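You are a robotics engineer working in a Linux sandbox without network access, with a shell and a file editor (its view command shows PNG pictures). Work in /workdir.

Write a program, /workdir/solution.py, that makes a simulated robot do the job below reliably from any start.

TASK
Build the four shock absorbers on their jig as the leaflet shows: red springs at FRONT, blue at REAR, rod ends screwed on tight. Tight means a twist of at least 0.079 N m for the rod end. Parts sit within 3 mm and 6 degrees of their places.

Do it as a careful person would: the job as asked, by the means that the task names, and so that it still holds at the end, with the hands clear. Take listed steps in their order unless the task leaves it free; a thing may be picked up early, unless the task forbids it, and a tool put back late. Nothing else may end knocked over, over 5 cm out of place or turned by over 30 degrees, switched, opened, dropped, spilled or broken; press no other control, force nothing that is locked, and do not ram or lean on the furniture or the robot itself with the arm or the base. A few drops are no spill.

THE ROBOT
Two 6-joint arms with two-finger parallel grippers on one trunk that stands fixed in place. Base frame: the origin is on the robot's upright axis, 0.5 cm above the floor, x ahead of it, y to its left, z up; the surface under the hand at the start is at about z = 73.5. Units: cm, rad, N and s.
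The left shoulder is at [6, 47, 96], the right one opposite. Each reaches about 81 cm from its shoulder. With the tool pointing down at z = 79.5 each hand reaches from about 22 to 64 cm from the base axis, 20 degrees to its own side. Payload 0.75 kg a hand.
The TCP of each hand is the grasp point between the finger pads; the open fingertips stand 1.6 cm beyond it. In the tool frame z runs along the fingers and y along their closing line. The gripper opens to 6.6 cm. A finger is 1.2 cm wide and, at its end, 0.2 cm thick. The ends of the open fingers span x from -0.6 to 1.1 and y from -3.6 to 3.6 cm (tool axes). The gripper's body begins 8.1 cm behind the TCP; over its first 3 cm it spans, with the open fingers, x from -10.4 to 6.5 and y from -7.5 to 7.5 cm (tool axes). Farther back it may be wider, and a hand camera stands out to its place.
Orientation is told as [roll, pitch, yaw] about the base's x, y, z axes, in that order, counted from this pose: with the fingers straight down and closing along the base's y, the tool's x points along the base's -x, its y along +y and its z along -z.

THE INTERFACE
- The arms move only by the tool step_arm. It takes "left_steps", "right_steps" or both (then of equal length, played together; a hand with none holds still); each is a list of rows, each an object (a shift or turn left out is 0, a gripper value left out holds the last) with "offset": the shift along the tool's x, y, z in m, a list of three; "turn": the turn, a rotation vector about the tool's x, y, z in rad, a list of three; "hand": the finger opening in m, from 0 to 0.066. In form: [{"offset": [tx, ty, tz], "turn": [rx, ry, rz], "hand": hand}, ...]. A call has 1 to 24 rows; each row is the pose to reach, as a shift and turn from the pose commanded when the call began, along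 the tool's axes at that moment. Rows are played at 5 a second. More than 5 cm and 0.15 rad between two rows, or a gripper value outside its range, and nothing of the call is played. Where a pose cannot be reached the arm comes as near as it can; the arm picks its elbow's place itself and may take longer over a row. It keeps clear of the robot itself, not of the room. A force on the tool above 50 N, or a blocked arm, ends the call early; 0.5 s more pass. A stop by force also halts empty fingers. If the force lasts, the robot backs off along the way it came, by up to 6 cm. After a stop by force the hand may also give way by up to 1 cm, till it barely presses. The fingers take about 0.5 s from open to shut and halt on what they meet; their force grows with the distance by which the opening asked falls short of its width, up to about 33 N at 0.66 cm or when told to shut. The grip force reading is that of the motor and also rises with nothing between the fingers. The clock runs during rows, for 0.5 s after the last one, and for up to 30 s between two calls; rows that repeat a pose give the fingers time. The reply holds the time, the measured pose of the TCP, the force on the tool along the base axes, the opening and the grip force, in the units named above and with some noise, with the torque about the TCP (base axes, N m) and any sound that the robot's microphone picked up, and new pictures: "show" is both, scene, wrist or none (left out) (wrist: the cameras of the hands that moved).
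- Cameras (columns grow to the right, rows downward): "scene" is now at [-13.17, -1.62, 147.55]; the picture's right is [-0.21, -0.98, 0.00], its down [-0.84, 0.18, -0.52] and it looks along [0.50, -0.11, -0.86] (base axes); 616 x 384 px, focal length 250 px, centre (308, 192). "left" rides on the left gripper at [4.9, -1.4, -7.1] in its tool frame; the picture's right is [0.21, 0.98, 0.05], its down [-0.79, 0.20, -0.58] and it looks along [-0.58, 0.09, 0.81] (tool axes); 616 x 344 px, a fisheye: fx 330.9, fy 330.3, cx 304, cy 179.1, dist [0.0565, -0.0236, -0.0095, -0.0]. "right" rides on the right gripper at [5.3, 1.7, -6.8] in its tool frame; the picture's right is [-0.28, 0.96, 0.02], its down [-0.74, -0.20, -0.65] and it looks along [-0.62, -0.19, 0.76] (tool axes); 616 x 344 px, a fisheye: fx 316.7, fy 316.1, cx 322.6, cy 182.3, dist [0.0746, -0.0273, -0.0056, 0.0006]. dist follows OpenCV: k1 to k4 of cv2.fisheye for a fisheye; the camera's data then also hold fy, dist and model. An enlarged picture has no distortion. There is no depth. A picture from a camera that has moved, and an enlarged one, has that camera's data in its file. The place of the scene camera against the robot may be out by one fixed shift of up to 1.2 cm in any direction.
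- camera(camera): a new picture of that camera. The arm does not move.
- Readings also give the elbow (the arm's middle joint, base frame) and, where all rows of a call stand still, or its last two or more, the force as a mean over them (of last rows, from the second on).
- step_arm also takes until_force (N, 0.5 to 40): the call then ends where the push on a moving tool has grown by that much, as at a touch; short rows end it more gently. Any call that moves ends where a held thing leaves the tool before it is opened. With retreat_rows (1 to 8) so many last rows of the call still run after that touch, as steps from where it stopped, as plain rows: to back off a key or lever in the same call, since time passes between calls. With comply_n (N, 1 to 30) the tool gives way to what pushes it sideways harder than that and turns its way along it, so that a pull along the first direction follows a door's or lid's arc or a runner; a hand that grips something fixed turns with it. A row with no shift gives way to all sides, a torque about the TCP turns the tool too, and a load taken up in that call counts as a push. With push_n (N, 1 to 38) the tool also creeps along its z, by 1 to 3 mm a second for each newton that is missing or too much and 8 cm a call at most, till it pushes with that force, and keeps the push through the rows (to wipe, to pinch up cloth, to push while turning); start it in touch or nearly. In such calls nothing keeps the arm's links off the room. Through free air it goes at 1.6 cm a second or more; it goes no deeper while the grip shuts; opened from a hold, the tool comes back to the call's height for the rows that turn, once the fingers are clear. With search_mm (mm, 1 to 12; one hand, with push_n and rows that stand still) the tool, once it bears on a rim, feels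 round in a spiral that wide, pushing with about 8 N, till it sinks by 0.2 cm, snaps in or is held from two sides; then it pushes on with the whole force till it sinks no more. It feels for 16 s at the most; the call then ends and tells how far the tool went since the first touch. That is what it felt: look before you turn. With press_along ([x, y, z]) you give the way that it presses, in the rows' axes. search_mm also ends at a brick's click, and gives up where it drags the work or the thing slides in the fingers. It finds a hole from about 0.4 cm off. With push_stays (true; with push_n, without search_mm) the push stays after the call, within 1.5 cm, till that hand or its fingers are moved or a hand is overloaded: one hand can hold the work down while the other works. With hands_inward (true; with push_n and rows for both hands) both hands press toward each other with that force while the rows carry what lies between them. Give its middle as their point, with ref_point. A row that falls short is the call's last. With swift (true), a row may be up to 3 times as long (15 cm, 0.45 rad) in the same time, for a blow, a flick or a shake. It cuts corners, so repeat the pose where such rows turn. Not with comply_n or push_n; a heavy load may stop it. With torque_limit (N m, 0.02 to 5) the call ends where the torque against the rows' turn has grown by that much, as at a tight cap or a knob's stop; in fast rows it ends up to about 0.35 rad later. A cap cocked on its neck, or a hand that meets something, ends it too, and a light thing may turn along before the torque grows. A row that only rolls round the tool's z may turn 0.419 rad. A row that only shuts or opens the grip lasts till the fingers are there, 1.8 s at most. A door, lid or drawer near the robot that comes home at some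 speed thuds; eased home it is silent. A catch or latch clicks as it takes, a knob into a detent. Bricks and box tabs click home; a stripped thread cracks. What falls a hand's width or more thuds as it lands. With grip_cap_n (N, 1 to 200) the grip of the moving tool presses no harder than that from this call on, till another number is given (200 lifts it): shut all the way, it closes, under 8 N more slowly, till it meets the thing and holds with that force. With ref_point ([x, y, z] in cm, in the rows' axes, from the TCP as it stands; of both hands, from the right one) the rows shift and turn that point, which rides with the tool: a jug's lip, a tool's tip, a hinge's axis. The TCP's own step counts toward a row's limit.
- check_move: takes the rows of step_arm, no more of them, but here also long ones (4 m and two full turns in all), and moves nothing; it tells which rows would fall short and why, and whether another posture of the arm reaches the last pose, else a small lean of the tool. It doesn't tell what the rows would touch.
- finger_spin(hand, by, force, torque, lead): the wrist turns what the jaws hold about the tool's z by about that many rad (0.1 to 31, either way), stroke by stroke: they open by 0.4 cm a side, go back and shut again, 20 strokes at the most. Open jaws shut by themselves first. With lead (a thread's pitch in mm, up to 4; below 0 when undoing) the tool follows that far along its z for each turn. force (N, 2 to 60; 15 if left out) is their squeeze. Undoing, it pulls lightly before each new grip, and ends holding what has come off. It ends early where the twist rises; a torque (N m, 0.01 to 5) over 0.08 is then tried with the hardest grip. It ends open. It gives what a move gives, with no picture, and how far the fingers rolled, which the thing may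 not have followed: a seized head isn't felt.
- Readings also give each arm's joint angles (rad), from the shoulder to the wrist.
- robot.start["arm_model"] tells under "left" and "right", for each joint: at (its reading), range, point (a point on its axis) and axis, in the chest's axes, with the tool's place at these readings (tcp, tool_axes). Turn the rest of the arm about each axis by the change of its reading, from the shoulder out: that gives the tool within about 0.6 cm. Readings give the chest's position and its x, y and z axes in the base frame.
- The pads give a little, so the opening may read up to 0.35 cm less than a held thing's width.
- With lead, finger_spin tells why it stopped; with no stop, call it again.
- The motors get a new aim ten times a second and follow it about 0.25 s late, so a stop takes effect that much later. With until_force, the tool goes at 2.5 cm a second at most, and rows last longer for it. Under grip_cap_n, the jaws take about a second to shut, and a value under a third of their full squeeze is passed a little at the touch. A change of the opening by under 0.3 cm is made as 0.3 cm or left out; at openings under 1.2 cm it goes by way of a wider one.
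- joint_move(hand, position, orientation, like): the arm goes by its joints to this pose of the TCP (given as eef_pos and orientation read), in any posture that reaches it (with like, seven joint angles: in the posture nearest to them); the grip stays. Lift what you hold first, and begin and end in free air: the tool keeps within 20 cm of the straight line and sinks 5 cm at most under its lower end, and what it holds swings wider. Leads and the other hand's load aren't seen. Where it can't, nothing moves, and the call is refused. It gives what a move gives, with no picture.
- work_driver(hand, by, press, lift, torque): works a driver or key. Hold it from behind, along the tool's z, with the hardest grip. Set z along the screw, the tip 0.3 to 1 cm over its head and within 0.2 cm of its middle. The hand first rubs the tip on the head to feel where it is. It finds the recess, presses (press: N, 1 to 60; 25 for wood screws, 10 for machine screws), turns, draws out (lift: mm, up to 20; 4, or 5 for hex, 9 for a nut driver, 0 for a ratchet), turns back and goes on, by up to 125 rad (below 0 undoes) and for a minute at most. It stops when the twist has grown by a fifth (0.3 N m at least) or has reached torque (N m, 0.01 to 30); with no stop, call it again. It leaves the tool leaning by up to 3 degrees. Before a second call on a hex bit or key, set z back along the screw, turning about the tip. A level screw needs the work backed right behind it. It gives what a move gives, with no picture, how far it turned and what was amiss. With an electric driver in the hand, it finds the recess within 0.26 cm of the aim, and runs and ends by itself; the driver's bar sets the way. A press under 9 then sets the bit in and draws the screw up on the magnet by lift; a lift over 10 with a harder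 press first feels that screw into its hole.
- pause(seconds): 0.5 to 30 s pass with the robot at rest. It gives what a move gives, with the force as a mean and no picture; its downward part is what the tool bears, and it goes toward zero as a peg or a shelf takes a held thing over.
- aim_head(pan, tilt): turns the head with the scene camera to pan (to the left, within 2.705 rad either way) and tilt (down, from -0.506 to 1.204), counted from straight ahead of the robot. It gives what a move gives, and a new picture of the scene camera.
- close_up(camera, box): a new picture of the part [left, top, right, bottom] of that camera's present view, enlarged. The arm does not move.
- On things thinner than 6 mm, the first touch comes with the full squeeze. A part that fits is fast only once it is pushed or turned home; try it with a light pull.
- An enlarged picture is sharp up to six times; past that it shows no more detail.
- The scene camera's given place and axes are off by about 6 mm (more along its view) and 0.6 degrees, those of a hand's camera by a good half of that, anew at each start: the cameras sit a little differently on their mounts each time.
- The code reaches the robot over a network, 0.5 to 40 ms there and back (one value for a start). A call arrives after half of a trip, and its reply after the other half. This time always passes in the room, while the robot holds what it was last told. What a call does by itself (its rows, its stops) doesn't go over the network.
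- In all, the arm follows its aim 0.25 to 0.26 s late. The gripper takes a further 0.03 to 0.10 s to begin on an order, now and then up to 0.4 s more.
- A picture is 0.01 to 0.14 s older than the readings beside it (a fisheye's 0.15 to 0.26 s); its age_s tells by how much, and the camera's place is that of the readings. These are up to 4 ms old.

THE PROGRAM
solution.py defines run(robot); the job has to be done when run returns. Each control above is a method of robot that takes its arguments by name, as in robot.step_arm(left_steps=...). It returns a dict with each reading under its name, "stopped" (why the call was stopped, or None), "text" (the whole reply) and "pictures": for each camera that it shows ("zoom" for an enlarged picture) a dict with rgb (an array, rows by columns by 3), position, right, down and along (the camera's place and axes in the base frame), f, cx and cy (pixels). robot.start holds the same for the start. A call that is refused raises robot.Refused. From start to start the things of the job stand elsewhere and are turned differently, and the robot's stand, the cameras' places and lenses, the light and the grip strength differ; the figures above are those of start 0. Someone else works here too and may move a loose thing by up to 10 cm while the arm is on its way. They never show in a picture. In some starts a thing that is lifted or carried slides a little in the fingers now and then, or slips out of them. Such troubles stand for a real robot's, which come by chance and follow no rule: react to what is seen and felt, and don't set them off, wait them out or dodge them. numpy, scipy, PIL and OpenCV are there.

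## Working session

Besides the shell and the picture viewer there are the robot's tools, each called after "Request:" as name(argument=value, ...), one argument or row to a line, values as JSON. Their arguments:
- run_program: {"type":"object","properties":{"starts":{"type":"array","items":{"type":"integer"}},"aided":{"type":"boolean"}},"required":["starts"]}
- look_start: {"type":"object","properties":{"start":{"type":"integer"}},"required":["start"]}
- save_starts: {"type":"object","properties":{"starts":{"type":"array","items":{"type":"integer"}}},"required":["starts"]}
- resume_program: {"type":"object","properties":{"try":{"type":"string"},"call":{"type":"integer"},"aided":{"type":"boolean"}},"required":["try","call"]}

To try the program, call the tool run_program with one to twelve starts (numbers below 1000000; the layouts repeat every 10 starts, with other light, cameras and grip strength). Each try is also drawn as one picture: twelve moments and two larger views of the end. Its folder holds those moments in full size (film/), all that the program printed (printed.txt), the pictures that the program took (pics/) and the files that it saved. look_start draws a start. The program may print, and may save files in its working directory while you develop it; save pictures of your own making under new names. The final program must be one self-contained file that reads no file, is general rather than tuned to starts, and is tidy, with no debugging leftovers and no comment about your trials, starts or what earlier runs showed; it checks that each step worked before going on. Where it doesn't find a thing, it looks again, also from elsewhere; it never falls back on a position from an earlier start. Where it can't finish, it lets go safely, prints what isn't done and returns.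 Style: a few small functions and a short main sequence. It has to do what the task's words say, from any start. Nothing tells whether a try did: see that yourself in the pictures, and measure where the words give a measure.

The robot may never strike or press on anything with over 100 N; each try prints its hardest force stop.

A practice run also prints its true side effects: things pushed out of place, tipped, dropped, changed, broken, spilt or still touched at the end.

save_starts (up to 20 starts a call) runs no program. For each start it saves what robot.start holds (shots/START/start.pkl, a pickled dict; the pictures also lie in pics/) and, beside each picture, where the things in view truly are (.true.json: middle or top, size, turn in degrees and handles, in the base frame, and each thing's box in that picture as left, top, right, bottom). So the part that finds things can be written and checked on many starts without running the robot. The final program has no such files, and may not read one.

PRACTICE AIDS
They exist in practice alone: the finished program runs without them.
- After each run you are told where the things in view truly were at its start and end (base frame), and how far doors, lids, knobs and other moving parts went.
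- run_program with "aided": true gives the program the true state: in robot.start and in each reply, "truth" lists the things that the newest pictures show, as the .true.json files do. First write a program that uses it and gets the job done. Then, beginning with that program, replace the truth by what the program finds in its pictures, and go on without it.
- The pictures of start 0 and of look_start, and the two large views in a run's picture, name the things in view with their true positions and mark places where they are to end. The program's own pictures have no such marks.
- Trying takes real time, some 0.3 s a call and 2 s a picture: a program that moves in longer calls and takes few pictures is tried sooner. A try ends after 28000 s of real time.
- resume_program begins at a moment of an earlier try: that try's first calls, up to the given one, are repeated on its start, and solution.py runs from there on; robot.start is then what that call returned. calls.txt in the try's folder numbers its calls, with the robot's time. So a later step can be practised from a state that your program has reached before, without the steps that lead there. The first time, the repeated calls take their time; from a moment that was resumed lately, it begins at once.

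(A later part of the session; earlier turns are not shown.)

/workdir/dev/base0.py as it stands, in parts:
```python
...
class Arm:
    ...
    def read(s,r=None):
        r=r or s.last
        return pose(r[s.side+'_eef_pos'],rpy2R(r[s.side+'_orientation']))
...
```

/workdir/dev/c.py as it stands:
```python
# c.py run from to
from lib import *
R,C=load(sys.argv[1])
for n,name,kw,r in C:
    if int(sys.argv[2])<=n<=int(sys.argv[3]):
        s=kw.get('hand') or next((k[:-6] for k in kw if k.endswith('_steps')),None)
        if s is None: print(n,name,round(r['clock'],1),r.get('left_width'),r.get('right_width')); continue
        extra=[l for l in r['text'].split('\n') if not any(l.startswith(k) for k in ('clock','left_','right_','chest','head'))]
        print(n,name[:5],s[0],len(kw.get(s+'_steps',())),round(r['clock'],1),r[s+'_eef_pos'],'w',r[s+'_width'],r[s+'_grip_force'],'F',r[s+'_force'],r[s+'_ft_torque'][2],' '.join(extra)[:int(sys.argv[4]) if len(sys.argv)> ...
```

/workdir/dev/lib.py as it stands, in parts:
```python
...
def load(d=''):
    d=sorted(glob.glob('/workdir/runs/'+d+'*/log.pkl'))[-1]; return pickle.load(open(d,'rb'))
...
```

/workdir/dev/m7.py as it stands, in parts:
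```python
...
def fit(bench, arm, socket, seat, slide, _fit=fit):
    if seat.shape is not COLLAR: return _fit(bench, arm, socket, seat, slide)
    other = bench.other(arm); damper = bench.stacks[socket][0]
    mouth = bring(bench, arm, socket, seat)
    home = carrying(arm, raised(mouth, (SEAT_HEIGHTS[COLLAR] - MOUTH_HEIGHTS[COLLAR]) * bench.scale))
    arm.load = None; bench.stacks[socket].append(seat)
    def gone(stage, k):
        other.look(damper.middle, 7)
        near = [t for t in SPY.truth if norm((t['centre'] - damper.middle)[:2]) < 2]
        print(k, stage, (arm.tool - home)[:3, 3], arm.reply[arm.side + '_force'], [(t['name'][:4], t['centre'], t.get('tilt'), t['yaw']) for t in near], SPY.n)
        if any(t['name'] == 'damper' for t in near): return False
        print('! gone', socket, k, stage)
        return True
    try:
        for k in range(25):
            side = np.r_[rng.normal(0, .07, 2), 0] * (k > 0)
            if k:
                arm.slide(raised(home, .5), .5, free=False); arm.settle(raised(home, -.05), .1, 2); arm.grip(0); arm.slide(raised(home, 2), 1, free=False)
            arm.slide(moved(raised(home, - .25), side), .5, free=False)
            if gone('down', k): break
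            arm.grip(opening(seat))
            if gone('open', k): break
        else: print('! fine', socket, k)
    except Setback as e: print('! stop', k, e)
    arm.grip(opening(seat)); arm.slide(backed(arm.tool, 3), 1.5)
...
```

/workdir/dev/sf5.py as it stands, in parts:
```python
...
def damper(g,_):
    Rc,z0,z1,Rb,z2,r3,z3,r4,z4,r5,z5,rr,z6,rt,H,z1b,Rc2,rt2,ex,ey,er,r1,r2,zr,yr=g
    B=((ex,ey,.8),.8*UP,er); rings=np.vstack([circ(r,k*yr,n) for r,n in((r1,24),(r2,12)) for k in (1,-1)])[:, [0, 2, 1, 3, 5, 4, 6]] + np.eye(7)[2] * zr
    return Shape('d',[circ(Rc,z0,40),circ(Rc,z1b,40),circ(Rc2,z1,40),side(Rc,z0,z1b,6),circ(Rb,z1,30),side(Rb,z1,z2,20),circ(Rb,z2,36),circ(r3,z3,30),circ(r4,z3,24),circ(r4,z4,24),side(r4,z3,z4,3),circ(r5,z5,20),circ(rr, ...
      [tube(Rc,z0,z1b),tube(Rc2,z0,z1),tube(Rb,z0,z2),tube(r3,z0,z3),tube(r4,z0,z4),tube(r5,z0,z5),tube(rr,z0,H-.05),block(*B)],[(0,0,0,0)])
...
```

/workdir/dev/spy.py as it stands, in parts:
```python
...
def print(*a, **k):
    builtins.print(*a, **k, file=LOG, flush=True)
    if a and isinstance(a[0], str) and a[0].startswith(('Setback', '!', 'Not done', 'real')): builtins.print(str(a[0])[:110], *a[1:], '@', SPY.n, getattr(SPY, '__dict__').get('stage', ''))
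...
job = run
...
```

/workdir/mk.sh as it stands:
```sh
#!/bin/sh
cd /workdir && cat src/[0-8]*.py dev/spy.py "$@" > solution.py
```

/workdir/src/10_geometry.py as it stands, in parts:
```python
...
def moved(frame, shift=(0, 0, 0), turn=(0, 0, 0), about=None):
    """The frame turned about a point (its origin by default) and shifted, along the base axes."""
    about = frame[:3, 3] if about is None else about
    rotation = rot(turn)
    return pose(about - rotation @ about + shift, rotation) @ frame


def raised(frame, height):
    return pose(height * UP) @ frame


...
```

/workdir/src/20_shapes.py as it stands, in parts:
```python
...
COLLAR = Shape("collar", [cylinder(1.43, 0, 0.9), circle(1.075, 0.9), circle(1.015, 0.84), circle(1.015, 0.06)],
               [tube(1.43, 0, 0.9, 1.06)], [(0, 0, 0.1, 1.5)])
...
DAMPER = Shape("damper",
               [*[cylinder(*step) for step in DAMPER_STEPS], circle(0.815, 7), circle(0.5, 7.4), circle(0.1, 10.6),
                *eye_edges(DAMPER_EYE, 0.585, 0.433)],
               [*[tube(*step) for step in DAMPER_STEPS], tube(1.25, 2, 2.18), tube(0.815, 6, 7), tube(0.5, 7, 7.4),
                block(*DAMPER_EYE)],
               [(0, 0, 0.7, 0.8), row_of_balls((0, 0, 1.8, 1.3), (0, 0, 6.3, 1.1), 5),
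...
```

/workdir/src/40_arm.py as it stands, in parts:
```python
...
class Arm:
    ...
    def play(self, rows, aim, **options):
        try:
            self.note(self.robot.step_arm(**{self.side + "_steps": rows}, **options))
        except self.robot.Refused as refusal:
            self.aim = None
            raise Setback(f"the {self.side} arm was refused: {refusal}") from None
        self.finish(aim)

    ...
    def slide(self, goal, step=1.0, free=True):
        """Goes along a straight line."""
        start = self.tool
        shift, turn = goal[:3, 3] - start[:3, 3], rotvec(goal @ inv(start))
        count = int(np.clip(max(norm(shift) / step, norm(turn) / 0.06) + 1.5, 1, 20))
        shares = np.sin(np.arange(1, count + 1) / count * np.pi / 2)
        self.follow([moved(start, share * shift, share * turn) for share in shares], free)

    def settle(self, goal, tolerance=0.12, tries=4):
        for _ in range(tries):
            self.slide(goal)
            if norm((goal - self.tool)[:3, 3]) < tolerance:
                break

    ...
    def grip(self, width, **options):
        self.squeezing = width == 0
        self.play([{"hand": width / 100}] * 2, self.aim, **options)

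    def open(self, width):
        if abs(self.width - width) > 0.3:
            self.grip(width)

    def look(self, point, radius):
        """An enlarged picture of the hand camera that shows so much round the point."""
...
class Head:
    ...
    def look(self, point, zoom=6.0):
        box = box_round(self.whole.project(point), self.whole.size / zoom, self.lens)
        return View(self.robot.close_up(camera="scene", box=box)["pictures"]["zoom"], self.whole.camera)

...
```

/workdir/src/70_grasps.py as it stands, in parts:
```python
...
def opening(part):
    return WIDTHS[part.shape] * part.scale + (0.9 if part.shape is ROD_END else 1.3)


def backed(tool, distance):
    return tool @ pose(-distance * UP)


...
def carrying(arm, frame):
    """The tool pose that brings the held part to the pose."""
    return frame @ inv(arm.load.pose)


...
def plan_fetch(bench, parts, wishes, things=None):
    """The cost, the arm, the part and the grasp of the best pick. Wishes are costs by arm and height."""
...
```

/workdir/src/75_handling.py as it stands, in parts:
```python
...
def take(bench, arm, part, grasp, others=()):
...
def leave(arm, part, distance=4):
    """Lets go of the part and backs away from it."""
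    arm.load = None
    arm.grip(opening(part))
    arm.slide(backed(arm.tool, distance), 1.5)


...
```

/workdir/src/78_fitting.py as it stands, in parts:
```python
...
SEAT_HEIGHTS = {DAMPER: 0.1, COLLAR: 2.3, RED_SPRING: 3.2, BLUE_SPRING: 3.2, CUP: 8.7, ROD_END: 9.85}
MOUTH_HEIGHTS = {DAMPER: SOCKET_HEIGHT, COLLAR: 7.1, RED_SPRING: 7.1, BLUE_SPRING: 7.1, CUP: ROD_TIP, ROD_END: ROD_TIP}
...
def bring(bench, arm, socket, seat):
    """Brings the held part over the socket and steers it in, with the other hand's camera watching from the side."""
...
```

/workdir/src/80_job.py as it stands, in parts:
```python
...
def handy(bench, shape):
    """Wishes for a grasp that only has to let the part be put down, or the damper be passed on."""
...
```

```bash
cd /workdir/runs; for s in 49 48 46 41; do echo == $s; grep -E "^[0-9]+ (down|open|back)|^! |stopped" 042_start$s/log.txt | grep -B2 -E "gone|stopped" | grep -v raise | cut -c1-210; done; echo; grep -hE "^[0-9]+ (open)" 042_start*/log.txt | grep -vE "\], 0, .*\], 0, " | cut -c1-200; echo;  grep -E "^[0-9]+ (down|open|back)" 042_start49/log.txt | cut -c1-200 | head -34
```

```text
== 49
4 down [ 0.12  0.07 -0.36] [3.7, -3.5, 4.1] [('prel', [50.1, 3.7, 78.6], 15, 179.0), ('damp', [50.4, 3.0, 81.1], 16, 96.0)] 208
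4 open [-0.11  0.04 -0.59] [-0.4, 0.6, 2.5] [] 210
! gone 1 4 open
--
11 down [ 0.04  0.09 -0.02] [-7.2, -6.7, 5.4] [('damp', [50.1, -10.3, 79.5], 4, -91.0), ('prel', [50.1, -10.4, 76.8], 3, 132.0)] 400
11 open [ 0.11  0.12 -0.04] [-5.5, -6.0, 4.3] [] 402
! gone 3 11 open
== 48
15 down [0.11 0.08 0.13] [-5.0, -2.6, 8.7] [('prel', [50.0, -3.4, 78.0], 0, -53.0), ('damp', [50.1, -3.4, 80.5], 2, 85.0)] 285
15 open [0.08 0.1  0.13] [-1.6, -0.9, 0.2] [] 287
! gone 1 15 open
== 46
0 down [0.05 0.13 0.01] [-7.2, -6.8, 3.9] [('prel', [54.9, 6.0, 77.0], 0, 107.0), ('damp', [54.9, 6.0, 79.5], 0, -88.0)] 197
0 open [0.1  0.1  0.02] [-8.0, -9.6, 4.8] [] 199
! gone 1 0 open
--
6 down [ 0.11  0.03 -0.03] [-1.7, -1.5, 2.5] [('damp', [55.3, -7.1, 79.5], 0, 92.0), ('prel', [55.4, -7.1, 77.1], 1, 117.0)] 374
6 open [ 0.04 -0.04 -0.23] [-5.0, -5.2, 3.8] [] 376
! gone 3 6 open
== 41
12 down [0.1  0.09 0.17] [-2.0, -1.6, 7.7] [('prel', [54.0, -16.9, 78.5], 0, 165.0), ('damp', [54.2, -16.8, 81.0], 4, 92.0)] 596
12 open [ 0.17  0.11 -0.05] [2.4, -0.1, 4.6] [] 598
! gone 3 12 open

23 open [ 0.03 -0.04 -0.48] [1.0, 1.5, 5.0] [('damp', [53.4, -3.2, 80.9], 1, 92.0), ('prel', [53.4, -3.2, 78.3], 1, -118.0)] 404
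12 open [ 0.17  0.11 -0.05] [2.4, -0.1, 4.6] [] 598
0 open [0.1  0.1  0.02] [-8.0, -9.6, 4.8] [] 199
6 open [ 0.04 -0.04 -0.23] [-5.0, -5.2, 3.8] [] 376
11 open [0.11 0.14 0.18] [-0.9, -0.6, 0.6] [('prel', [49.9, -4.2, 78.5], 18, -47.0), ('damp', [49.9, -5.0, 80.9], 18, 85.0)] 253
15 open [0.08 0.1  0.13] [-1.6, -0.9, 0.2] [] 287
4 open [-0.11  0.04 -0.59] [-0.4, 0.6, 2.5] [] 210
4 open [ 0.04  0.01 -0.22] [2.4, 1.6, 5.3] [('damp', [48.4, -10.0, 80.0], 21, -84.0), ('prel', [49.2, -10.3, 77.5], 21, 129.0)] 343
5 open [0.2  0.04 0.04] [-0.5, -1.1, 5.2] [('damp', [49.3, -11.4, 79.8], 13, -90.0), ('prel', [49.6, -11.0, 77.2], 13, 126.0)] 352
8 open [ 0.1   0.03 -0.1 ] [-0.5, -1.1, 3.1] [('damp', [49.1, -12.5, 79.7], 25, -87.0), ('prel', [49.5, -11.5, 77.3], 25, 137.0)] 377
11 open [ 0.11  0.12 -0.04] [-5.5, -6.0, 4.3] [] 402

0 down [ 0.08 -0.13 -0.  ] [0.4, -0.4, 6.4] [('prel', [50.3, 3.3, 76.7], 0, -112.0), ('damp', [50.2, 3.4, 79.4], 0, 89.0)] 173
0 open [ 0.07 -0.08 -0.16] [-2.0, 2.2, 3.8] [('prel', [50.3, 3.3, 76.7], 0, -112.0), ('damp', [50.2, 3.4, 79.4], 0, 89.0)] 175
1 down [ 0.12 -0.16 -0.23] [-7.9, 8.5, 4.3] [('prel', [50.1, 3.4, 77.1], 6, 167.0), ('damp', [50.1, 3.4, 79.4], 1, 89.0)] 182
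1 open [ 0.16 -0.21 -0.21] [-5.8, 5.3, 4.8] [('prel', [50.2, 3.4, 76.7], 0, 167.0), ('damp', [50.2, 3.4, 79.4], 0, 89.0)] 184
2 down [-0.02 -0.    0.02] [-11.6, 11.0, 8.3] [('prel', [50.2, 3.5, 76.7], 0, 166.0), ('damp', [50.2, 3.4, 79.4], 0, 89.0)] 191
2 open [-0.1   0.12 -0.66] [-5.7, 5.8, 3.9] [('prel', [50.2, 3.5, 76.7], 0, 166.0), ('damp', [50.2, 3.4, 79.4], 0, 89.0)] 193
3 down [ 0.03 -0.08 -0.04] [-3.3, 2.6, 7.5] [('prel', [50.2, 3.4, 76.7], 0, 168.0), ('damp', [50.2, 3.4, 79.4], 0, 89.0)] 199
3 open [-0.01 -0.01 -0.42] [-1.4, 2.4, 4.5] [('prel', [50.2, 3.4, 76.7], 0, 168.0), ('damp', [50.2, 3.4, 79.4], 0, 89.0)] 201
4 down [ 0.12  0.07 -0.36] [3.7, -3.5, 4.1] [('prel', [50.1, 3.7, 78.6], 15, 179.0), ('damp', [50.4, 3.0, 81.1], 16, 96.0)] 208
4 open [-0.11  0.04 -0.59] [-0.4, 0.6, 2.5] [] 210
0 down [0.01 0.02 0.  ] [-4.5, -3.9, 7.2] [('damp', [50.0, -10.6, 79.4], 0, -91.0), ('prel', [50.0, -10.5, 76.7], 0, 103.0)] 308
0 open [-0.09 -0.05 -0.34] [-7.0, -6.5, 4.3] [('damp', [50.0, -10.6, 79.4], 0, -91.0), ('prel', [50.0, -10.5, 76.7], 0, 103.0)] 310
1 down [ 0.02  0.05 -0.01] [1.8, 2.0, 6.1] [('damp', [49.9, -10.6, 79.4], 0, -91.0), ('prel', [49.9, -10.5, 76.7], 1, 105.0)] 317
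1 open [-0.03  0.02 -0.17] [-1.7, -1.3, 2.5] [('damp', [50.0, -10.6, 79.4], 0, -91.0), ('prel', [49.9, -10.5, 76.7], 0, 105.0)] 319
2 down [ 0.09  0.05 -0.04] [-4.1, -4.5, 7.9] [('damp', [50.0, -10.6, 79.4], 0, -91.0), ('prel', [50.0, -10.5, 76.7], 0, 105.0)] 325
2 open [-0.   -0.02 -0.37] [-8.3, -7.1, 3.3] [('damp', [50.0, -10.6, 79.4], 0, -91.0), ('prel', [50.0, -10.5, 76.7], 0, 105.0)] 327
3 down [ 0.02 -0.07 -0.06] [-8.0, -7.3, 6.2] [('damp', [50.0, -10.6, 79.4], 0, -91.0), ('prel', [49.9, -10.7, 76.7], 1, 108.0)] 333
3 open [-0.03 -0.12 -0.35] [-9.7, -9.9, 3.7] [('damp', [50.0, -10.6, 79.4], 0, -91.0), ('prel', [49.9, -10.7, 76.7], 0, 108.0)] 335
4 down [0.19 0.27 0.71] [-2.9, -2.3, 11.5] [('damp', [49.0, -10.2, 80.4], 14, -91.0), ('prel', [49.5, -10.6, 77.9], 17, 118.0)] 341
4 open [ 0.04  0.01 -0.22] [2.4, 1.6, 5.3] [('damp', [48.4, -10.0, 80.0], 21, -84.0), ('prel', [49.2, -10.3, 77.5], 21, 129.0)] 343
5 down [0.2  0.05 0.06] [-1.4, -2.4, 4.5] [('damp', [49.5, -10.8, 79.5], 6, -91.0), ('prel', [49.7, -10.8, 77.4], 6, 130.0)] 350
5 open [0.2  0.04 0.04] [-0.5, -1.1, 5.2] [('damp', [49.3, -11.4, 79.8], 13, -90.0), ('prel', [49.6, -11.0, 77.2], 13, 126.0)] 352
6 down [ 0.23  0.07 -0.15] [-7.9, -7.4, 3.4] [('damp', [49.5, -10.8, 79.5], 6, -91.0), ('prel', [49.8, -10.7, 77.0], 4, 124.0)] 358
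6 open [ 0.34  0.14 -0.09] [-2.8, -2.0, 3.9] [('damp', [50.0, -10.6, 79.4], 0, -91.0), ('prel', [50.0, -10.6, 76.7], 0, 122.0)] 360
7 down [-0.1  -0.11 -0.03] [2.8, 2.6, 5.0] [('damp', [50.0, -10.6, 79.4], 0, -91.0), ('prel', [49.9, -10.6, 76.7], 0, 122.0)] 366
7 open [-0.26 -0.16 -0.23] [2.5, 2.9, 4.5] [('damp', [50.0, -10.6, 79.4], 0, -91.0), ('prel', [49.9, -10.6, 76.7], 0, 122.0)] 368
8 down [0.22 0.04 0.14] [-2.9, -2.6, 6.1] [('damp', [49.9, -10.7, 79.4], 1, -91.0), ('prel', [49.9, -10.7, 76.7], 1, 123.0)] 375
8 open [ 0.1   0.03 -0.1 ] [-0.5, -1.1, 3.1] [('damp', [49.1, -12.5, 79.7], 25, -87.0), ('prel', [49.5, -11.5, 77.3], 25, 137.0)] 377
9 down [0.25 0.09 0.15] [-5.5, -6.0, 6.0] [('damp', [49.0, -11.1, 79.9], 13, -90.0), ('prel', [49.4, -10.9, 77.7], 16, 134.0)] 383
9 open [ 0.08  0.06 -0.2 ] [-6.3, -6.7, 3.8] [('damp', [50.0, -10.6, 79.4], 0, -91.0), ('prel', [50.0, -10.6, 76.7], 0, 134.0)] 385
10 down [ 0.14  0.04 -0.07] [-9.6, -7.7, 7.2] [('damp', [50.0, -10.6, 79.4], 0, -91.0), ('prel', [50.1, -10.5, 76.7], 0, 134.0)] 391
10 open [ 0.1   0.03 -0.17] [-4.0, -3.8, 4.4] [('damp', [50.0, -10.6, 79.4], 0, -91.0), ('prel', [50.1, -10.5, 76.7], 0, 134.0)] 393
11 down [ 0.04  0.09 -0.02] [-7.2, -6.7, 5.4] [('damp', [50.1, -10.3, 79.5], 4, -91.0), ('prel', [50.1, -10.4, 76.8], 3, 132.0)] 400
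11 open [ 0.11  0.12 -0.04] [-5.5, -6.0, 4.3] [] 402
```

```bash
cd /workdir/dev; python3 - <<'EOF'
s=open('m7.py').read()
s=s.replace("arm.settle(raised(home, -.05), .1, 2); arm.grip(0);","arm.settle(raised(home, .05), .1, 2); arm.grip(0, grip_cap_n=200);")
s=s.replace("arm.slide(raised(home, .5), .5, free=False); ","")
s=s.replace("raised(home, - .25)","raised(home, .3)")
s=s.replace("""            arm.grip(opening(seat))
            if gone('open', k)""","""            w = arm.width; arm.grip(0, grip_cap_n=2); print('soft', w, arm.width, arm.reply[arm.side + '_grip_force'], SPY.clock)
            arm.play([{"hand": x / 100} for x in (arm.width + .3, arm.width + .6, opening(seat))], arm.aim); print('opened', arm.width, SPY.clock)
            if gone('open', k)""")
open('m7.py','w').write(s)
EOF
cd ..; ./mk.sh dev/m7.py
```

```text
(no output)
```

Request:
run_program(
  starts=[49,48,46,41],
  aided=true,
)

```text
start 49: the program ran to its end; ended at 534 s after 483 calls; force stops 0; side effects: none; picture: runs/043_start49/film.png
truly, at the start (base frame, cm): damper middle [42.5, 29.2, 79.2], turned -36.0 degrees; preload collar middle [34.5, -35.6, 73.6], turned -155.0 degrees; red coil spring middle [71.9, 17.6, 76.1], turned 79.0 degrees; yellow spring cup middle [39.5, 1.7, 73.8], turned 130.0 degrees; damper middle [48.3, 26.7, 79.2], turned -113.0 degrees; preload collar middle [37.5, -4.7, 73.6], turned -65.0 degrees; red coil spring middle [56.3, 18.0, 76.1], turned -113.0 degrees; yellow spring cup middle [56.8, -42.1, 73.8], turned 103.0 degrees; damper middle [39.9, 23.3, 79.2], turned -6.0 degrees; preload collar middle [60.1, -33.8, 73.6], turned 158.0 degrees; blue coil spring middle [56.8, 6.8, 76.1], turned -19.0 degrees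; yellow spring cup middle [57.1, -14.7, 73.8], turned -171.0 degrees; damper middle [45.8, 20.8, 79.2], turned -5.0 degrees; preload collar middle [37.6, -14.1, 73.6], turned -85.0 degrees; blue coil spring middle [62.7, 43.0, 76.1], turned -112.0 degrees; yellow spring cup middle [62.0, -21.5, 73.8], turned 153.0 degrees
truly, at the end (base frame, cm): damper middle [64.3, -13.7, 74.3], turned 13.0 degrees; preload collar middle [64.6, -15.9, 74.6], turned 4.0 degrees; red coil spring middle [71.9, 17.6, 76.1], turned 79.0 degrees; yellow spring cup middle [39.5, 1.7, 73.8], turned 130.0 degrees; damper middle [59.9, -5.1, 74.3], turned 166.0 degrees; preload collar middle [60.7, -2.5, 74.6], turned 166.0 degrees; red coil spring middle [56.3, 18.0, 76.1], turned -113.0 degrees; yellow spring cup middle [56.8, -42.1, 73.8], turned 103.0 degrees; damper middle [39.9, 23.3, 79.2], turned -7.0 degrees; preload collar middle [60.1, -33.8, 73.6], turned 158.0 degrees; blue coil spring middle [56.8, 6.8, 76.1], turned -19.0 degrees; yellow spring cup middle [57.1, -14.7, 73.8], turned -171.0 degrees; damper middle [45.8, 20.8, 79.2], turned -5.0 degrees; preload collar middle [37.6, -14.1, 73.6], turned -85.0 degrees; blue coil spring middle [62.7, 43.0, 76.1], turned -112.0 degrees; yellow spring cup middle [62.0, -21.5, 73.8], turned 153.0 degrees
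! gone 1 0 open @ 176 ready collar 1
! gone 3 22 down @ 468 ready collar 3
! done @ 480 ready collar 3
real time 523 cpu 87 sim 534 @ 480 ready collar 3

start 48: the program ran to its end; ended at 670 s after 585 calls; force stops 0; side effects: none; picture: runs/043_start48/film.png
truly, at the start (base frame, cm): damper middle [43.0, 20.4, 80.3], turned 40.0 degrees; preload collar middle [62.5, -7.0, 75.0], turned 161.0 degrees; red coil spring middle [69.0, 23.3, 77.3], turned -162.0 degrees; damper middle [48.7, 22.5, 80.3], turned -147.0 degrees; preload collar middle [30.8, -16.2, 75.0], turned 91.0 degrees; red coil spring middle [62.1, 24.8, 77.3], turned -94.0 degrees; yellow spring cup middle [57.2, -10.5, 75.1], turned 0.0 degrees; damper middle [45.2, 14.7, 80.3], turned 143.0 degrees; preload collar middle [66.7, -23.5, 75.0], turned 61.0 degrees; blue coil spring middle [60.0, -1.7, 77.3], turned 5.0 degrees; yellow spring cup middle [36.7, -6.7, 75.1], turned 50.0 degrees; damper middle [50.8, 16.8, 80.3], turned -22.0 degrees; preload collar middle [66.7, -37.5, 75.0], turned -46.0 degrees; blue coil spring middle [66.5, 2.3, 77.3], turned -117.0 degrees; yellow spring cup middle [31.5, -5.7, 75.1], turned -26.0 degrees; rod end middle [47.7, -40.2, 76.0], turned 149.0 degrees
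truly, at the end (base frame, cm): damper middle [43.0, 20.3, 80.3], turned 40.0 degrees; red coil spring middle [69.0, 23.3, 77.3], turned -162.0 degrees; yellow spring cup middle [61.0, -39.8, 75.1], turned 77.0 degrees; damper middle [48.8, -16.8, 80.4], turned -95.0 degrees; preload collar middle [58.2, 1.0, 75.9], turned 33.0 degrees; red coil spring middle [62.1, 24.8, 77.3], turned -94.0 degrees; damper middle [57.7, 3.4, 75.6], turned 9.0 degrees; preload collar middle [48.8, -16.8, 77.9], turned 68.0 degrees; blue coil spring middle [60.6, -1.8, 77.3], turned 0.0 degrees; yellow spring cup middle [36.7, -6.7, 75.1], turned 50.0 degrees; damper middle [50.9, 16.8, 80.3], turned -21.0 degrees; preload collar middle [66.7, -37.5, 75.0], turned -46.0 degrees; blue coil spring middle [66.5, 2.3, 77.3], turned -117.0 degrees; yellow spring cup middle [31.5, -5.7, 75.1], turned -26.0 degrees; rod end middle [48.6, -30.3, 76.7], turned 53.0 degrees; rod end middle [50.1, -34.1, 76.0], turned -162.0 degrees
! gone 1 11 open @ 266 ready collar 1
! fine 3 24 @ 571 ready collar 3
! done @ 581 ready collar 3
real time 649 cpu 85 sim 670 @ 581 ready collar 3

start 46: the program ran to its end; ended at 554 s after 455 calls; force stops 0; side effects: none; picture: runs/043_start46/film.png
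truly, at the start (base frame, cm): damper middle [44.5, 31.6, 79.3], turned -21.0 degrees; preload collar middle [61.3, -16.2, 74.1], turned 76.0 degrees; red coil spring middle [59.8, 36.1, 76.4], turned 154.0 degrees; yellow spring cup middle [41.9, -3.5, 74.2], turned -125.0 degrees; damper middle [48.6, 36.0, 79.3], turned -147.0 degrees; preload collar middle [54.5, -30.3, 74.1], turned -11.0 degrees; red coil spring middle [65.4, 21.3, 76.4], turned -118.0 degrees; yellow spring cup middle [60.8, 6.1, 74.2], turned 76.0 degrees; damper middle [48.9, 27.5, 79.3], turned -95.0 degrees; preload collar middle [61.4, -36.6, 74.1], turned 15.0 degrees; blue coil spring middle [66.4, 7.6, 76.4], turned -59.0 degrees; yellow spring cup middle [62.2, -7.3, 74.2], turned 71.0 degrees; damper middle [53.0, 31.9, 79.3], turned 63.0 degrees; preload collar middle [48.4, -40.5, 74.1], turned -66.0 degrees; blue coil spring middle [60.0, 17.3, 76.4], turned -104.0 degrees; yellow spring cup middle [32.7, -18.7, 74.2], turned 130.0 degrees
truly, at the end (base frame, cm): damper middle [44.5, 31.6, 79.3], turned -21.0 degrees; preload collar middle [54.6, -8.3, 77.5], turned 112.0 degrees; red coil spring middle [59.8, 36.1, 76.4], turned 154.0 degrees; yellow spring cup middle [41.9, -3.5, 74.2], turned -125.0 degrees; damper middle [55.3, 0.0, 76.6], turned -86.0 degrees; preload collar middle [54.5, -30.3, 74.1], turned -11.0 degrees; red coil spring middle [65.4, 21.3, 76.4], turned -118.0 degrees; damper middle [54.1, -9.6, 79.6], turned -78.0 degrees; preload collar middle [55.1, 2.0, 76.5], turned 11.0 degrees; blue coil spring middle [66.4, 7.6, 76.4], turned -59.0 degrees; yellow spring cup middle [62.2, -7.3, 74.2], turned 71.0 degrees; damper middle [53.0, 31.9, 79.3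], turned 63.0 degrees; preload collar middle [48.4, -40.5, 74.1], turned -66.0 degrees; blue coil spring middle [60.0, 17.3, 76.4], turned -104.0 degrees; yellow spring cup middle [32.7, -18.7, 74.2], turned 130.0 degrees; rod end middle [42.0, -9.3, 74.2], turned -50.0 degrees
! gone 1 5 open @ 234 ready collar 1
Setback: the left arm cannot reach that far @ 309 ready damper 3
! gone 3 3 open @ 434 ready collar 3
! done @ 445 ready collar 3
real time 600 cpu 113 sim 554 @ 445 ready collar 3

start 41: the program ran to its end; ended at 399 s after 357 calls; force stops 0; side effects: none; picture: runs/043_start41/film.png
truly, at the start (base frame, cm): damper middle [36.8, 17.1, 80.7], turned -158.0 degrees; preload collar middle [64.7, 6.8, 75.3], turned 127.0 degrees; red coil spring middle [56.0, 15.3, 77.7], turned -48.0 degrees; yellow spring cup middle [63.9, -39.0, 75.4], turned 142.0 degrees; damper middle [43.0, 17.9, 80.7], turned -122.0 degrees; preload collar middle [66.4, -24.6, 75.3], turned 149.0 degrees; red coil spring middle [62.2, 1.8, 77.7], turned -42.0 degrees; yellow spring cup middle [56.8, -37.3, 75.4], turned -12.0 degrees; damper middle [37.6, 10.9, 80.7], turned -22.0 degrees; preload collar middle [52.6, -41.0, 75.3], turned -19.0 degrees; blue coil spring middle [50.9, 28.7, 77.7], turned -145.0 degrees; yellow spring cup middle [72.1, -21.2, 75.4], turned -157.0 degrees; damper middle [43.8, 11.7, 80.7], turned 143.0 degrees; preload collar middle [65.0, -7.9, 75.3], turned -88.0 degrees; blue coil spring middle [52.3, 24.6, 77.7], turned -109.0 degrees; yellow spring cup middle [42.5, -10.2, 75.4], turned -178.0 degrees
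truly, at the end (base frame, cm): damper middle [36.7, 17.1, 80.7], turned -158.0 degrees; red coil spring middle [56.0, 15.3, 77.7], turned -48.0 degrees; yellow spring cup middle [63.9, -39.0, 75.4], turned 142.0 degrees; damper middle [43.0, 17.8, 80.7], turned -122.0 degrees; red coil spring middle [62.2, 1.8, 77.7], turned -42.0 degrees; yellow spring cup middle [56.8, -37.3, 75.4], turned -12.0 degrees; damper middle [46.2, -18.8, 76.1], turned -86.0 degrees; preload collar middle [47.3, -18.6, 76.3], turned -83.0 degrees; blue coil spring middle [50.9, 28.7, 77.7], turned -145.0 degrees; damper middle [52.3, -5.5, 81.1], turned 100.0 degrees; blue coil spring middle [52.3, 24.6, 77.7], turned -109.0 degrees; yellow spring cup middle [42.5, -10.2, 75.4], turned -178.0 degrees; rod end middle [50.8, -22.2, 75.3], turned 88.0 degrees; rod end middle [45.6, -31.9, 77.0], turned -9.0 degrees; lower gear case middle [47.0, -61.6, 77.1], turned -139.0 degrees; grey cell frame middle [54.7, 71.8, 75.6], turned -88.0 degrees
Setback: the collar is not where it was expected @ 130 collar 1 try 0
! gone 1 7 open @ 245 ready collar 1
! gone 3 1 open @ 345 ready collar 3
! done @ 356 ready collar 3
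real time 422 cpu 74 sim 399 @ 356 ready collar 3
```

```bash
cd /workdir/runs; for s in 49 48 46 41; do echo == $s; grep -E "^[0-9]+ (down|open|back)|^! |stopped|^soft|^opened" 043_start$s/log.txt | grep -B4 -E "gone|stopped" | grep -v raise | cut -c1-210; done; echo; grep -hE "^[0-9]+ (open)" 043_start*/log.txt | grep -vE "\], 0, .*\], 0, " | cut -c1-200
```

```text
== 49
0 down [-0.05  0.06  0.22] [-0.2, -0.2, 3.9] [('damp', [50.1, 3.5, 79.4], 1, -91.0), ('prel', [50.1, 3.5, 77.3], 0, -112.0)] 173
soft 2.76 2.85 4.8 188.1
opened 4.15 189.2
0 open [-0.06  0.06  0.21] [3.6, -3.5, 4.1] [] 176
! gone 1 0 open
--
soft 2.76 2.85 4.3 509.8
opened 4.12 510.9
21 open [-0.01 -0.08  0.2 ] [-8.2, -7.3, 2.9] [('damp', [50.0, -10.6, 79.4], 0, -91.0), ('prel', [50.0, -10.6, 76.7], 0, 111.0)] 462
22 down [ 0.07 -0.17  0.24] [2.2, 1.7, 4.1] [] 468
! gone 3 22 down
== 48
11 down [0.15 0.09 0.34] [-1.6, -3.3, 4.0] [('prel', [50.0, -3.4, 78.2], 0, -47.0), ('damp', [50.0, -3.4, 80.5], 1, 85.0)] 263
soft 2.64 2.71 4.2 302.3
opened 3.96 304.2
11 open [0.11 0.17 0.23] [-1.6, -1.3, -0.3] [] 266
! gone 1 11 open
== 46
5 down [-0.06  0.12  0.49] [-14.4, -14.8, 4.9] [('damp', [54.5, 5.5, 79.6], 8, -88.0), ('prel', [54.5, 5.6, 78.4], 10, 3.0)] 231
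soft 2.52 2.63 4.3 260.8
opened 4.0 262.1
5 open [0.08 0.16 0.42] [0.0, -0.6, 2.5] [('prel', [54.6, 4.8, 77.4], 33, 50.0)] 234
! gone 1 5 open
--
3 down [-0.02 -0.01  0.31] [-3.7, -2.8, 3.8] [('prel', [55.2, -7.2, 77.2], 1, 62.0), ('damp', [55.3, -7.2, 79.5], 0, -88.0)] 431
soft 2.55 2.63 3.5 537.8
opened 4.0 539.1
3 open [0.11 0.02 0.32] [-4.3, -2.1, 2.8] [('prel', [54.6, -8.3, 77.5], 35, 112.0)] 434
! gone 3 3 open
== 41
7 down [ 0.   -0.08  0.21] [3.1, 2.5, 4.4] [('prel', [54.0, -2.8, 80.7], 9, 97.0), ('damp', [54.2, -2.8, 83.0], 7, 82.0)] 242
soft 2.38 2.46 4.1 258.3
opened 4.11 259.4
7 open [ 0.01 -0.09  0.18] [3.5, 1.9, 3.5] [('prel', [53.1, -4.4, 78.7], 35, 118.0)] 245
! gone 1 7 open
--
1 down [0.14 0.1  0.83] [0.3, 0.0, 7.6] [('damp', [52.8, -17.0, 81.9], 17, -83.0), ('prel', [53.5, -17.3, 79.5], 18, -92.0)] 342
soft 2.83 2.93 4.2 383.0
opened 4.13 384.1
1 open [-0.09 -0.11  0.24] [0.4, -1.1, 4.1] [] 345
! gone 3 1 open

7 open [ 0.01 -0.09  0.18] [3.5, 1.9, 3.5] [('prel', [53.1, -4.4, 78.7], 35, 118.0)] 245
1 open [-0.09 -0.11  0.24] [0.4, -1.1, 4.1] [] 345
5 open [0.08 0.16 0.42] [0.0, -0.6, 2.5] [('prel', [54.6, 4.8, 77.4], 33, 50.0)] 234
3 open [0.11 0.02 0.32] [-4.3, -2.1, 2.8] [('prel', [54.6, -8.3, 77.5], 35, 112.0)] 434
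11 open [0.11 0.17 0.23] [-1.6, -1.3, -0.3] [] 266
3 open [-0.01 -0.07  0.06] [-1.4, -1.1, 0.7] [('damp', [49.0, -18.0, 81.2], 18, -104.0), ('prel', [49.0, -17.3, 78.8], 18, -4.0)] 393
6 open [-0.15 -0.05  0.22] [-1.3, -1.6, 1.2] [('damp', [47.9, -17.6, 80.9], 16, -93.0), ('prel', [48.4, -17.2, 78.5], 16, 22.0)] 419
20 open [-0.08 -0.09  0.05] [-1.9, -1.3, -0.1] [('damp', [48.8, -16.6, 80.5], 2, -95.0), ('prel', [48.8, -16.6, 78.0], 2, 84.0)] 536
0 open [-0.06  0.06  0.21] [3.6, -3.5, 4.1] [] 176
```

```bash
cd /workdir/dev; cat > mv.py <<'EOF'
# mv.py run from to [name]: truth near calls
import pickle,sys
S=pickle.load(open(f'../runs/{sys.argv[1]}/seen.pkl','rb'))
for n,t,T in S:
    if int(sys.argv[2])<=n<=int(sys.argv[3]): print(n,t,[(x['name'][:9],x['centre'],x.get('tilt')) for x in T if len(sys.argv)<5 or sys.argv[4] in x['name']])
EOF
for a in "041_start46 66 77 blue" "041_start46 113 124 cup" "042_start46 126 137 collar" "042_start41 142 153 collar" "043_start41 119 130 collar"; do echo "== $a"; python3 mv.py $a | cut -c1-200; set -- $a; python3 c.py $1 $(($3-5)) $3 0; done
```

```text
== 041_start46 66 77 blue
66 79.9 [('blue coil', [66.4, 7.6, 76.4], 0), ('blue coil', [60.0, 17.3, 76.4], 0)]
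67 79.9 [('blue coil', [66.4, 7.6, 76.4], 0), ('blue coil', [60.0, 17.3, 76.4], 0)]
68 79.9 [('blue coil', [66.4, 7.6, 76.4], 0), ('blue coil', [60.0, 17.3, 76.4], 0)]
69 79.9 [('blue coil', [66.4, 7.6, 76.4], 0), ('blue coil', [60.0, 17.3, 76.4], 0)]
70 79.9 [('blue coil', [66.4, 7.6, 76.4], 0), ('blue coil', [60.0, 17.3, 76.4], 0)]
71 79.9 [('blue coil', [66.4, 7.6, 76.4], 0), ('blue coil', [60.0, 17.3, 76.4], 0)]
72 79.9 [('blue coil', [66.4, 7.6, 76.4], 0), ('blue coil', [60.0, 17.3, 76.4], 0)]
77 94.2 [('blue coil', [66.4, 7.6, 76.4], 0), ('blue coil', [60.0, 17.3, 76.4], 0)]
73 step_ l 2 90.2 [22.94, 67.0, 104.04] w 3.7 0.1 F [6.9, 8.1, 3.0] 0.0 
74 joint l 0 91.7 [56.79, 47.23, 97.87] w 3.7 0.2 F [-11.0, -2.3, -0.4] -0.13 
75 joint l 0 93.2 [62.29, 10.77, 83.12] w 3.7 0.0 F [-8.8, 4.4, 6.5] -0.18 
76 pause 94.2 3.7 6.59
== 041_start46 113 124 cup
114 130.4 [('yellow sp', [41.9, -3.5, 74.2], 0), ('yellow sp', [62.2, -7.3, 74.2], 0), ('yellow sp', [32.7, -18.7, 74.2], 0)]
122 141.6 [('yellow sp', [41.9, -3.5, 74.2], 0), ('yellow sp', [62.2, -7.3, 74.2], 0), ('yellow sp', [32.7, -18.7, 74.2], 0)]
124 143.8 [('yellow sp', [41.9, -3.5, 74.2], 0), ('yellow sp', [65.7, -15.5, 74.2], 0), ('yellow sp', [32.7, -18.7, 74.2], 0)]
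119 joint r 0 138.9 [53.97, -54.82, 95.92] w 3.89 0.1 F [-13.4, 1.0, -2.5] -0.04 
120 joint r 0 140.5 [58.29, -8.96, 80.35] w 3.89 0.0 F [-12.0, -10.4, 4.4] -0.12 
121 pause 141.6 3.7 3.89
123 step_ r 7 143.8 [60.4, -7.97, 77.34] w 3.89 0.1 F [-16.0, -12.4, 3.7] 0.09 
== 042_start46 126 137 collar
126 150.3 [('preload c', [61.3, -16.2, 74.1], 0), ('preload c', [54.5, -30.3, 74.1], 0), ('preload c', [61.4, -36.6, 74.1], 0), ('preload c', [48.4, -40.5, 74.1], 0)]
127 150.3 [('preload c', [61.3, -16.2, 74.1], 0), ('preload c', [54.5, -30.3, 74.1], 0), ('preload c', [61.4, -36.6, 74.1], 0), ('preload c', [48.4, -40.5, 74.1], 0)]
128 150.3 [('preload c', [61.3, -16.2, 74.1], 0), ('preload c', [54.5, -30.3, 74.1], 0), ('preload c', [61.4, -36.6, 74.1], 0), ('preload c', [48.4, -40.5, 74.1], 0)]
129 150.3 [('preload c', [61.3, -16.2, 74.1], 0), ('preload c', [54.5, -30.3, 74.1], 0), ('preload c', [61.4, -36.6, 74.1], 0), ('preload c', [48.4, -40.5, 74.1], 0)]
130 150.3 [('preload c', [61.3, -16.2, 74.1], 0), ('preload c', [54.5, -30.3, 74.1], 0), ('preload c', [61.4, -36.6, 74.1], 0), ('preload c', [48.4, -40.5, 74.1], 0)]
135 158.1 [('preload c', [61.3, -16.2, 74.1], 0), ('preload c', [54.5, -30.3, 74.1], 0), ('preload c', [61.4, -36.6, 74.1], 0), ('preload c', [48.4, -40.5, 74.1], 0)]
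137 160.3 [('preload c', [61.3, -16.2, 74.1], 0), ('preload c', [54.5, -30.3, 74.1], 0), ('preload c', [65.5, -31.1, 74.1], 0), ('preload c', [48.4, -40.5, 74.1], 0)]
132 joint r 0 155.3 [45.69, -72.74, 95.88] w 4.0 0.1 F [-9.9, 3.8, 0.6] -0.19 
133 joint r 0 157.0 [57.46, -38.98, 79.95] w 4.0 0.0 F [-10.0, -0.1, 4.6] -0.19 
134 pause 158.1 3.15 4.0
136 step_ r 7 160.3 [59.45, -37.81, 77.2] w 4.0 0.1 F [-10.8, -1.4, 5.8] 0.18 
== 042_start41 142 153 collar
142 178.9 [('preload c', [64.7, 6.8, 75.3], 0), ('preload c', [66.4, -24.6, 75.3], 0), ('preload c', [52.6, -41.0, 75.3], 0), ('preload c', [65.0, -7.9, 75.3], 0)]
143 178.9 [('preload c', [64.7, 6.8, 75.3], 0), ('preload c', [66.4, -24.6, 75.3], 0), ('preload c', [52.6, -41.0, 75.3], 0), ('preload c', [65.0, -7.9, 75.3], 0)]
144 178.9 [('preload c', [64.7, 6.8, 75.3], 0), ('preload c', [66.4, -24.6, 75.3], 0), ('preload c', [52.6, -41.0, 75.3], 0), ('preload c', [65.0, -7.9, 75.3], 0)]
145 178.9 [('preload c', [64.7, 6.8, 75.3], 0), ('preload c', [66.4, -24.6, 75.3], 0), ('preload c', [52.6, -41.0, 75.3], 0), ('preload c', [65.0, -7.9, 75.3], 0)]
146 178.9 [('preload c', [64.7, 6.8, 75.3], 0), ('preload c', [66.4, -24.6, 75.3], 0), ('preload c', [52.6, -41.0, 75.3], 0), ('preload c', [65.0, -7.9, 75.3], 0)]
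147 178.9 [('preload c', [64.7, 6.8, 75.3], 0), ('preload c', [66.4, -24.6, 75.3], 0), ('preload c', [52.6, -41.0, 75.3], 0), ('preload c', [65.0, -7.9, 75.3], 0)]
151 185.3 [('preload c', [64.7, 6.8, 75.3], 0), ('preload c', [66.4, -24.6, 75.3], 0), ('preload c', [52.6, -41.0, 75.3], 0), ('preload c', [65.0, -7.9, 75.3], 0)]
153 187.5 [('preload c', [64.7, 6.8, 75.3], 0), ('preload c', [67.8, -28.4, 75.3], 0), ('preload c', [52.6, -41.0, 75.3], 0), ('preload c', [65.0, -7.9, 75.3], 0)]
148 step_ r 2 182.2 [21.78, -67.27, 103.94] w 4.1 0.2 F [7.3, -8.2, 4.0] 0.04 
149 joint r 0 184.3 [63.33, -24.76, 82.24] w 4.1 0.1 F [-14.0, -6.1, 3.0] -0.06 
150 pause 185.3 3.22 4.1
152 step_ r 7 187.5 [64.89, -24.37, 79.09] w 4.1 0.0 F [-15.8, -6.4, 3.3] -0.05 
== 043_start41 119 130 collar
119 145.5 [('preload c', [64.7, 6.8, 75.3], 0), ('preload c', [66.4, -24.6, 75.3], 0), ('preload c', [52.6, -41.0, 75.3], 0), ('preload c', [65.0, -7.9, 75.3], 0)]
120 145.5 [('preload c', [64.7, 6.8, 75.3], 0), ('preload c', [66.4, -24.6, 75.3], 0), ('preload c', [52.6, -41.0, 75.3], 0), ('preload c', [65.0, -7.9, 75.3], 0)]
121 145.5 [('preload c', [64.7, 6.8, 75.3], 0), ('preload c', [66.4, -24.6, 75.3], 0), ('preload c', [52.6, -41.0, 75.3], 0), ('preload c', [65.0, -7.9, 75.3], 0)]
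122 145.5 [('preload c', [64.7, 6.8, 75.3], 0), ('preload c', [66.4, -24.6, 75.3], 0), ('preload c', [52.6, -41.0, 75.3], 0), ('preload c', [65.0, -7.9, 75.3], 0)]
123 145.5 [('preload c', [64.7, 6.8, 75.3], 0), ('preload c', [66.4, -24.6, 75.3], 0), ('preload c', [52.6, -41.0, 75.3], 0), ('preload c', [65.0, -7.9, 75.3], 0)]
124 145.5 [('preload c', [64.7, 6.8, 75.3], 0), ('preload c', [66.4, -24.6, 75.3], 0), ('preload c', [52.6, -41.0, 75.3], 0), ('preload c', [65.0, -7.9, 75.3], 0)]
125 145.5 [('preload c', [64.7, 6.8, 75.3], 0), ('preload c', [66.4, -24.6, 75.3], 0), ('preload c', [52.6, -41.0, 75.3], 0), ('preload c', [65.0, -7.9, 75.3], 0)]
126 145.5 [('preload c', [64.7, 6.8, 75.3], 0), ('preload c', [66.4, -24.6, 75.3], 0), ('preload c', [52.6, -41.0, 75.3], 0), ('preload c', [65.0, -7.9, 75.3], 0)]
130 152.0 [('preload c', [64.7, 6.8, 75.3], 0), ('preload c', [66.4, -24.6, 75.3], 0), ('preload c', [43.2, -42.2, 75.3], 0), ('preload c', [65.0, -7.9, 75.3], 0)]
127 step_ r 2 148.5 [21.78, -67.17, 104.03] w 4.11 0.0 F [5.3, -4.8, 1.3] 0.0 
128 joint r 0 151.0 [54.03, -42.9, 82.01] w 4.11 0.0 F [-18.4, 0.3, 1.9] -0.05 
129 pause 152.0 6.59 4.11
```

```bash
cd /workdir/dev; cp m7.py m7_soft.py; cat > m7.py <<'EOF'
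LIMIT=1500; IDLE=200
STEPS = [(DAMPER, 1), (COLLAR, 1), (DAMPER, 3), (COLLAR, 3)]
rng = np.random.default_rng(1)
def state_at(cam, point):
    cam.look(point, 7)
    return [(t['name'][:4], t['centre'], t.get('tilt'), t['yaw']) for t in SPY.truth if norm((t['centre'] - point)[:2]) < 2]
def bring_forward(bench):
    if bench.stacks[1] or bench.tight: return
    bench.tight.append(0)
    cost, arm, part, grasp = plan_fetch(bench, [p for p in bench.loose if p.shape is COLLAR], handy(bench, COLLAR))
    try: take(bench, arm, part, grasp)
    except Setback: bench.tight.clear(); raise
    arm.load = None
    for k in range(60):
        arm.grip(opening(part))
        if k % 10 == 0: print(k, 'table', state_at(arm, part.middle))
        arm.grip(0)
        if arm.width < 2: print('! table gone', k, state_at(arm, part.middle)); break
    else: print('! table fine')
    leave(arm, part)
def fit(bench, arm, socket, seat, slide, _fit=fit):
    if seat.shape is not COLLAR: return _fit(bench, arm, socket, seat, slide)
    other = bench.other(arm); damper = bench.stacks[socket][0]
    mouth = bring(bench, arm, socket, seat)
    home = carrying(arm, raised(mouth, (SEAT_HEIGHTS[COLLAR] - MOUTH_HEIGHTS[COLLAR]) * bench.scale))
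    arm.load = None; bench.stacks[socket].append(seat)
    def gone(stage, k):
        near = state_at(other, damper.middle)
        print(k, stage, (arm.tool - home)[:3, 3], arm.width, near, SPY.n)
        if any(t[0] == 'damp' for t in near): return False
        print('! gone', socket, k, stage)
        return True
    try:
        for k in range(45 if socket == 1 else 30):
            side = np.r_[rng.normal(0, .07, 2), 0] * (k > 0)
            if k and socket == 1:
                arm.grip(0); arm.slide(moved(raised(home, 3), np.clip(3 * side, -.3, .3)), 1, free=False); arm.grip(opening(damper))
                if gone('rock', k): break
                continue
            if k:
                arm.settle(raised(home, .1), .1, 2); arm.grip(0)
            arm.slide(moved(raised(home, 2.8), side), 1, free=False)
            if gone('down', k): break
            arm.grip(opening(seat))
            if gone('open', k): break
        else: print('! fine', socket, k)
    except Setback as e: print('! stop', k, e)
    arm.grip(opening(seat)); arm.slide(backed(arm.tool, 3), 1.5)
def main(robot):
    job(robot); print('! done')
EOF
cd ..; ./mk.sh dev/m7.py
```

```text
(no output)
```

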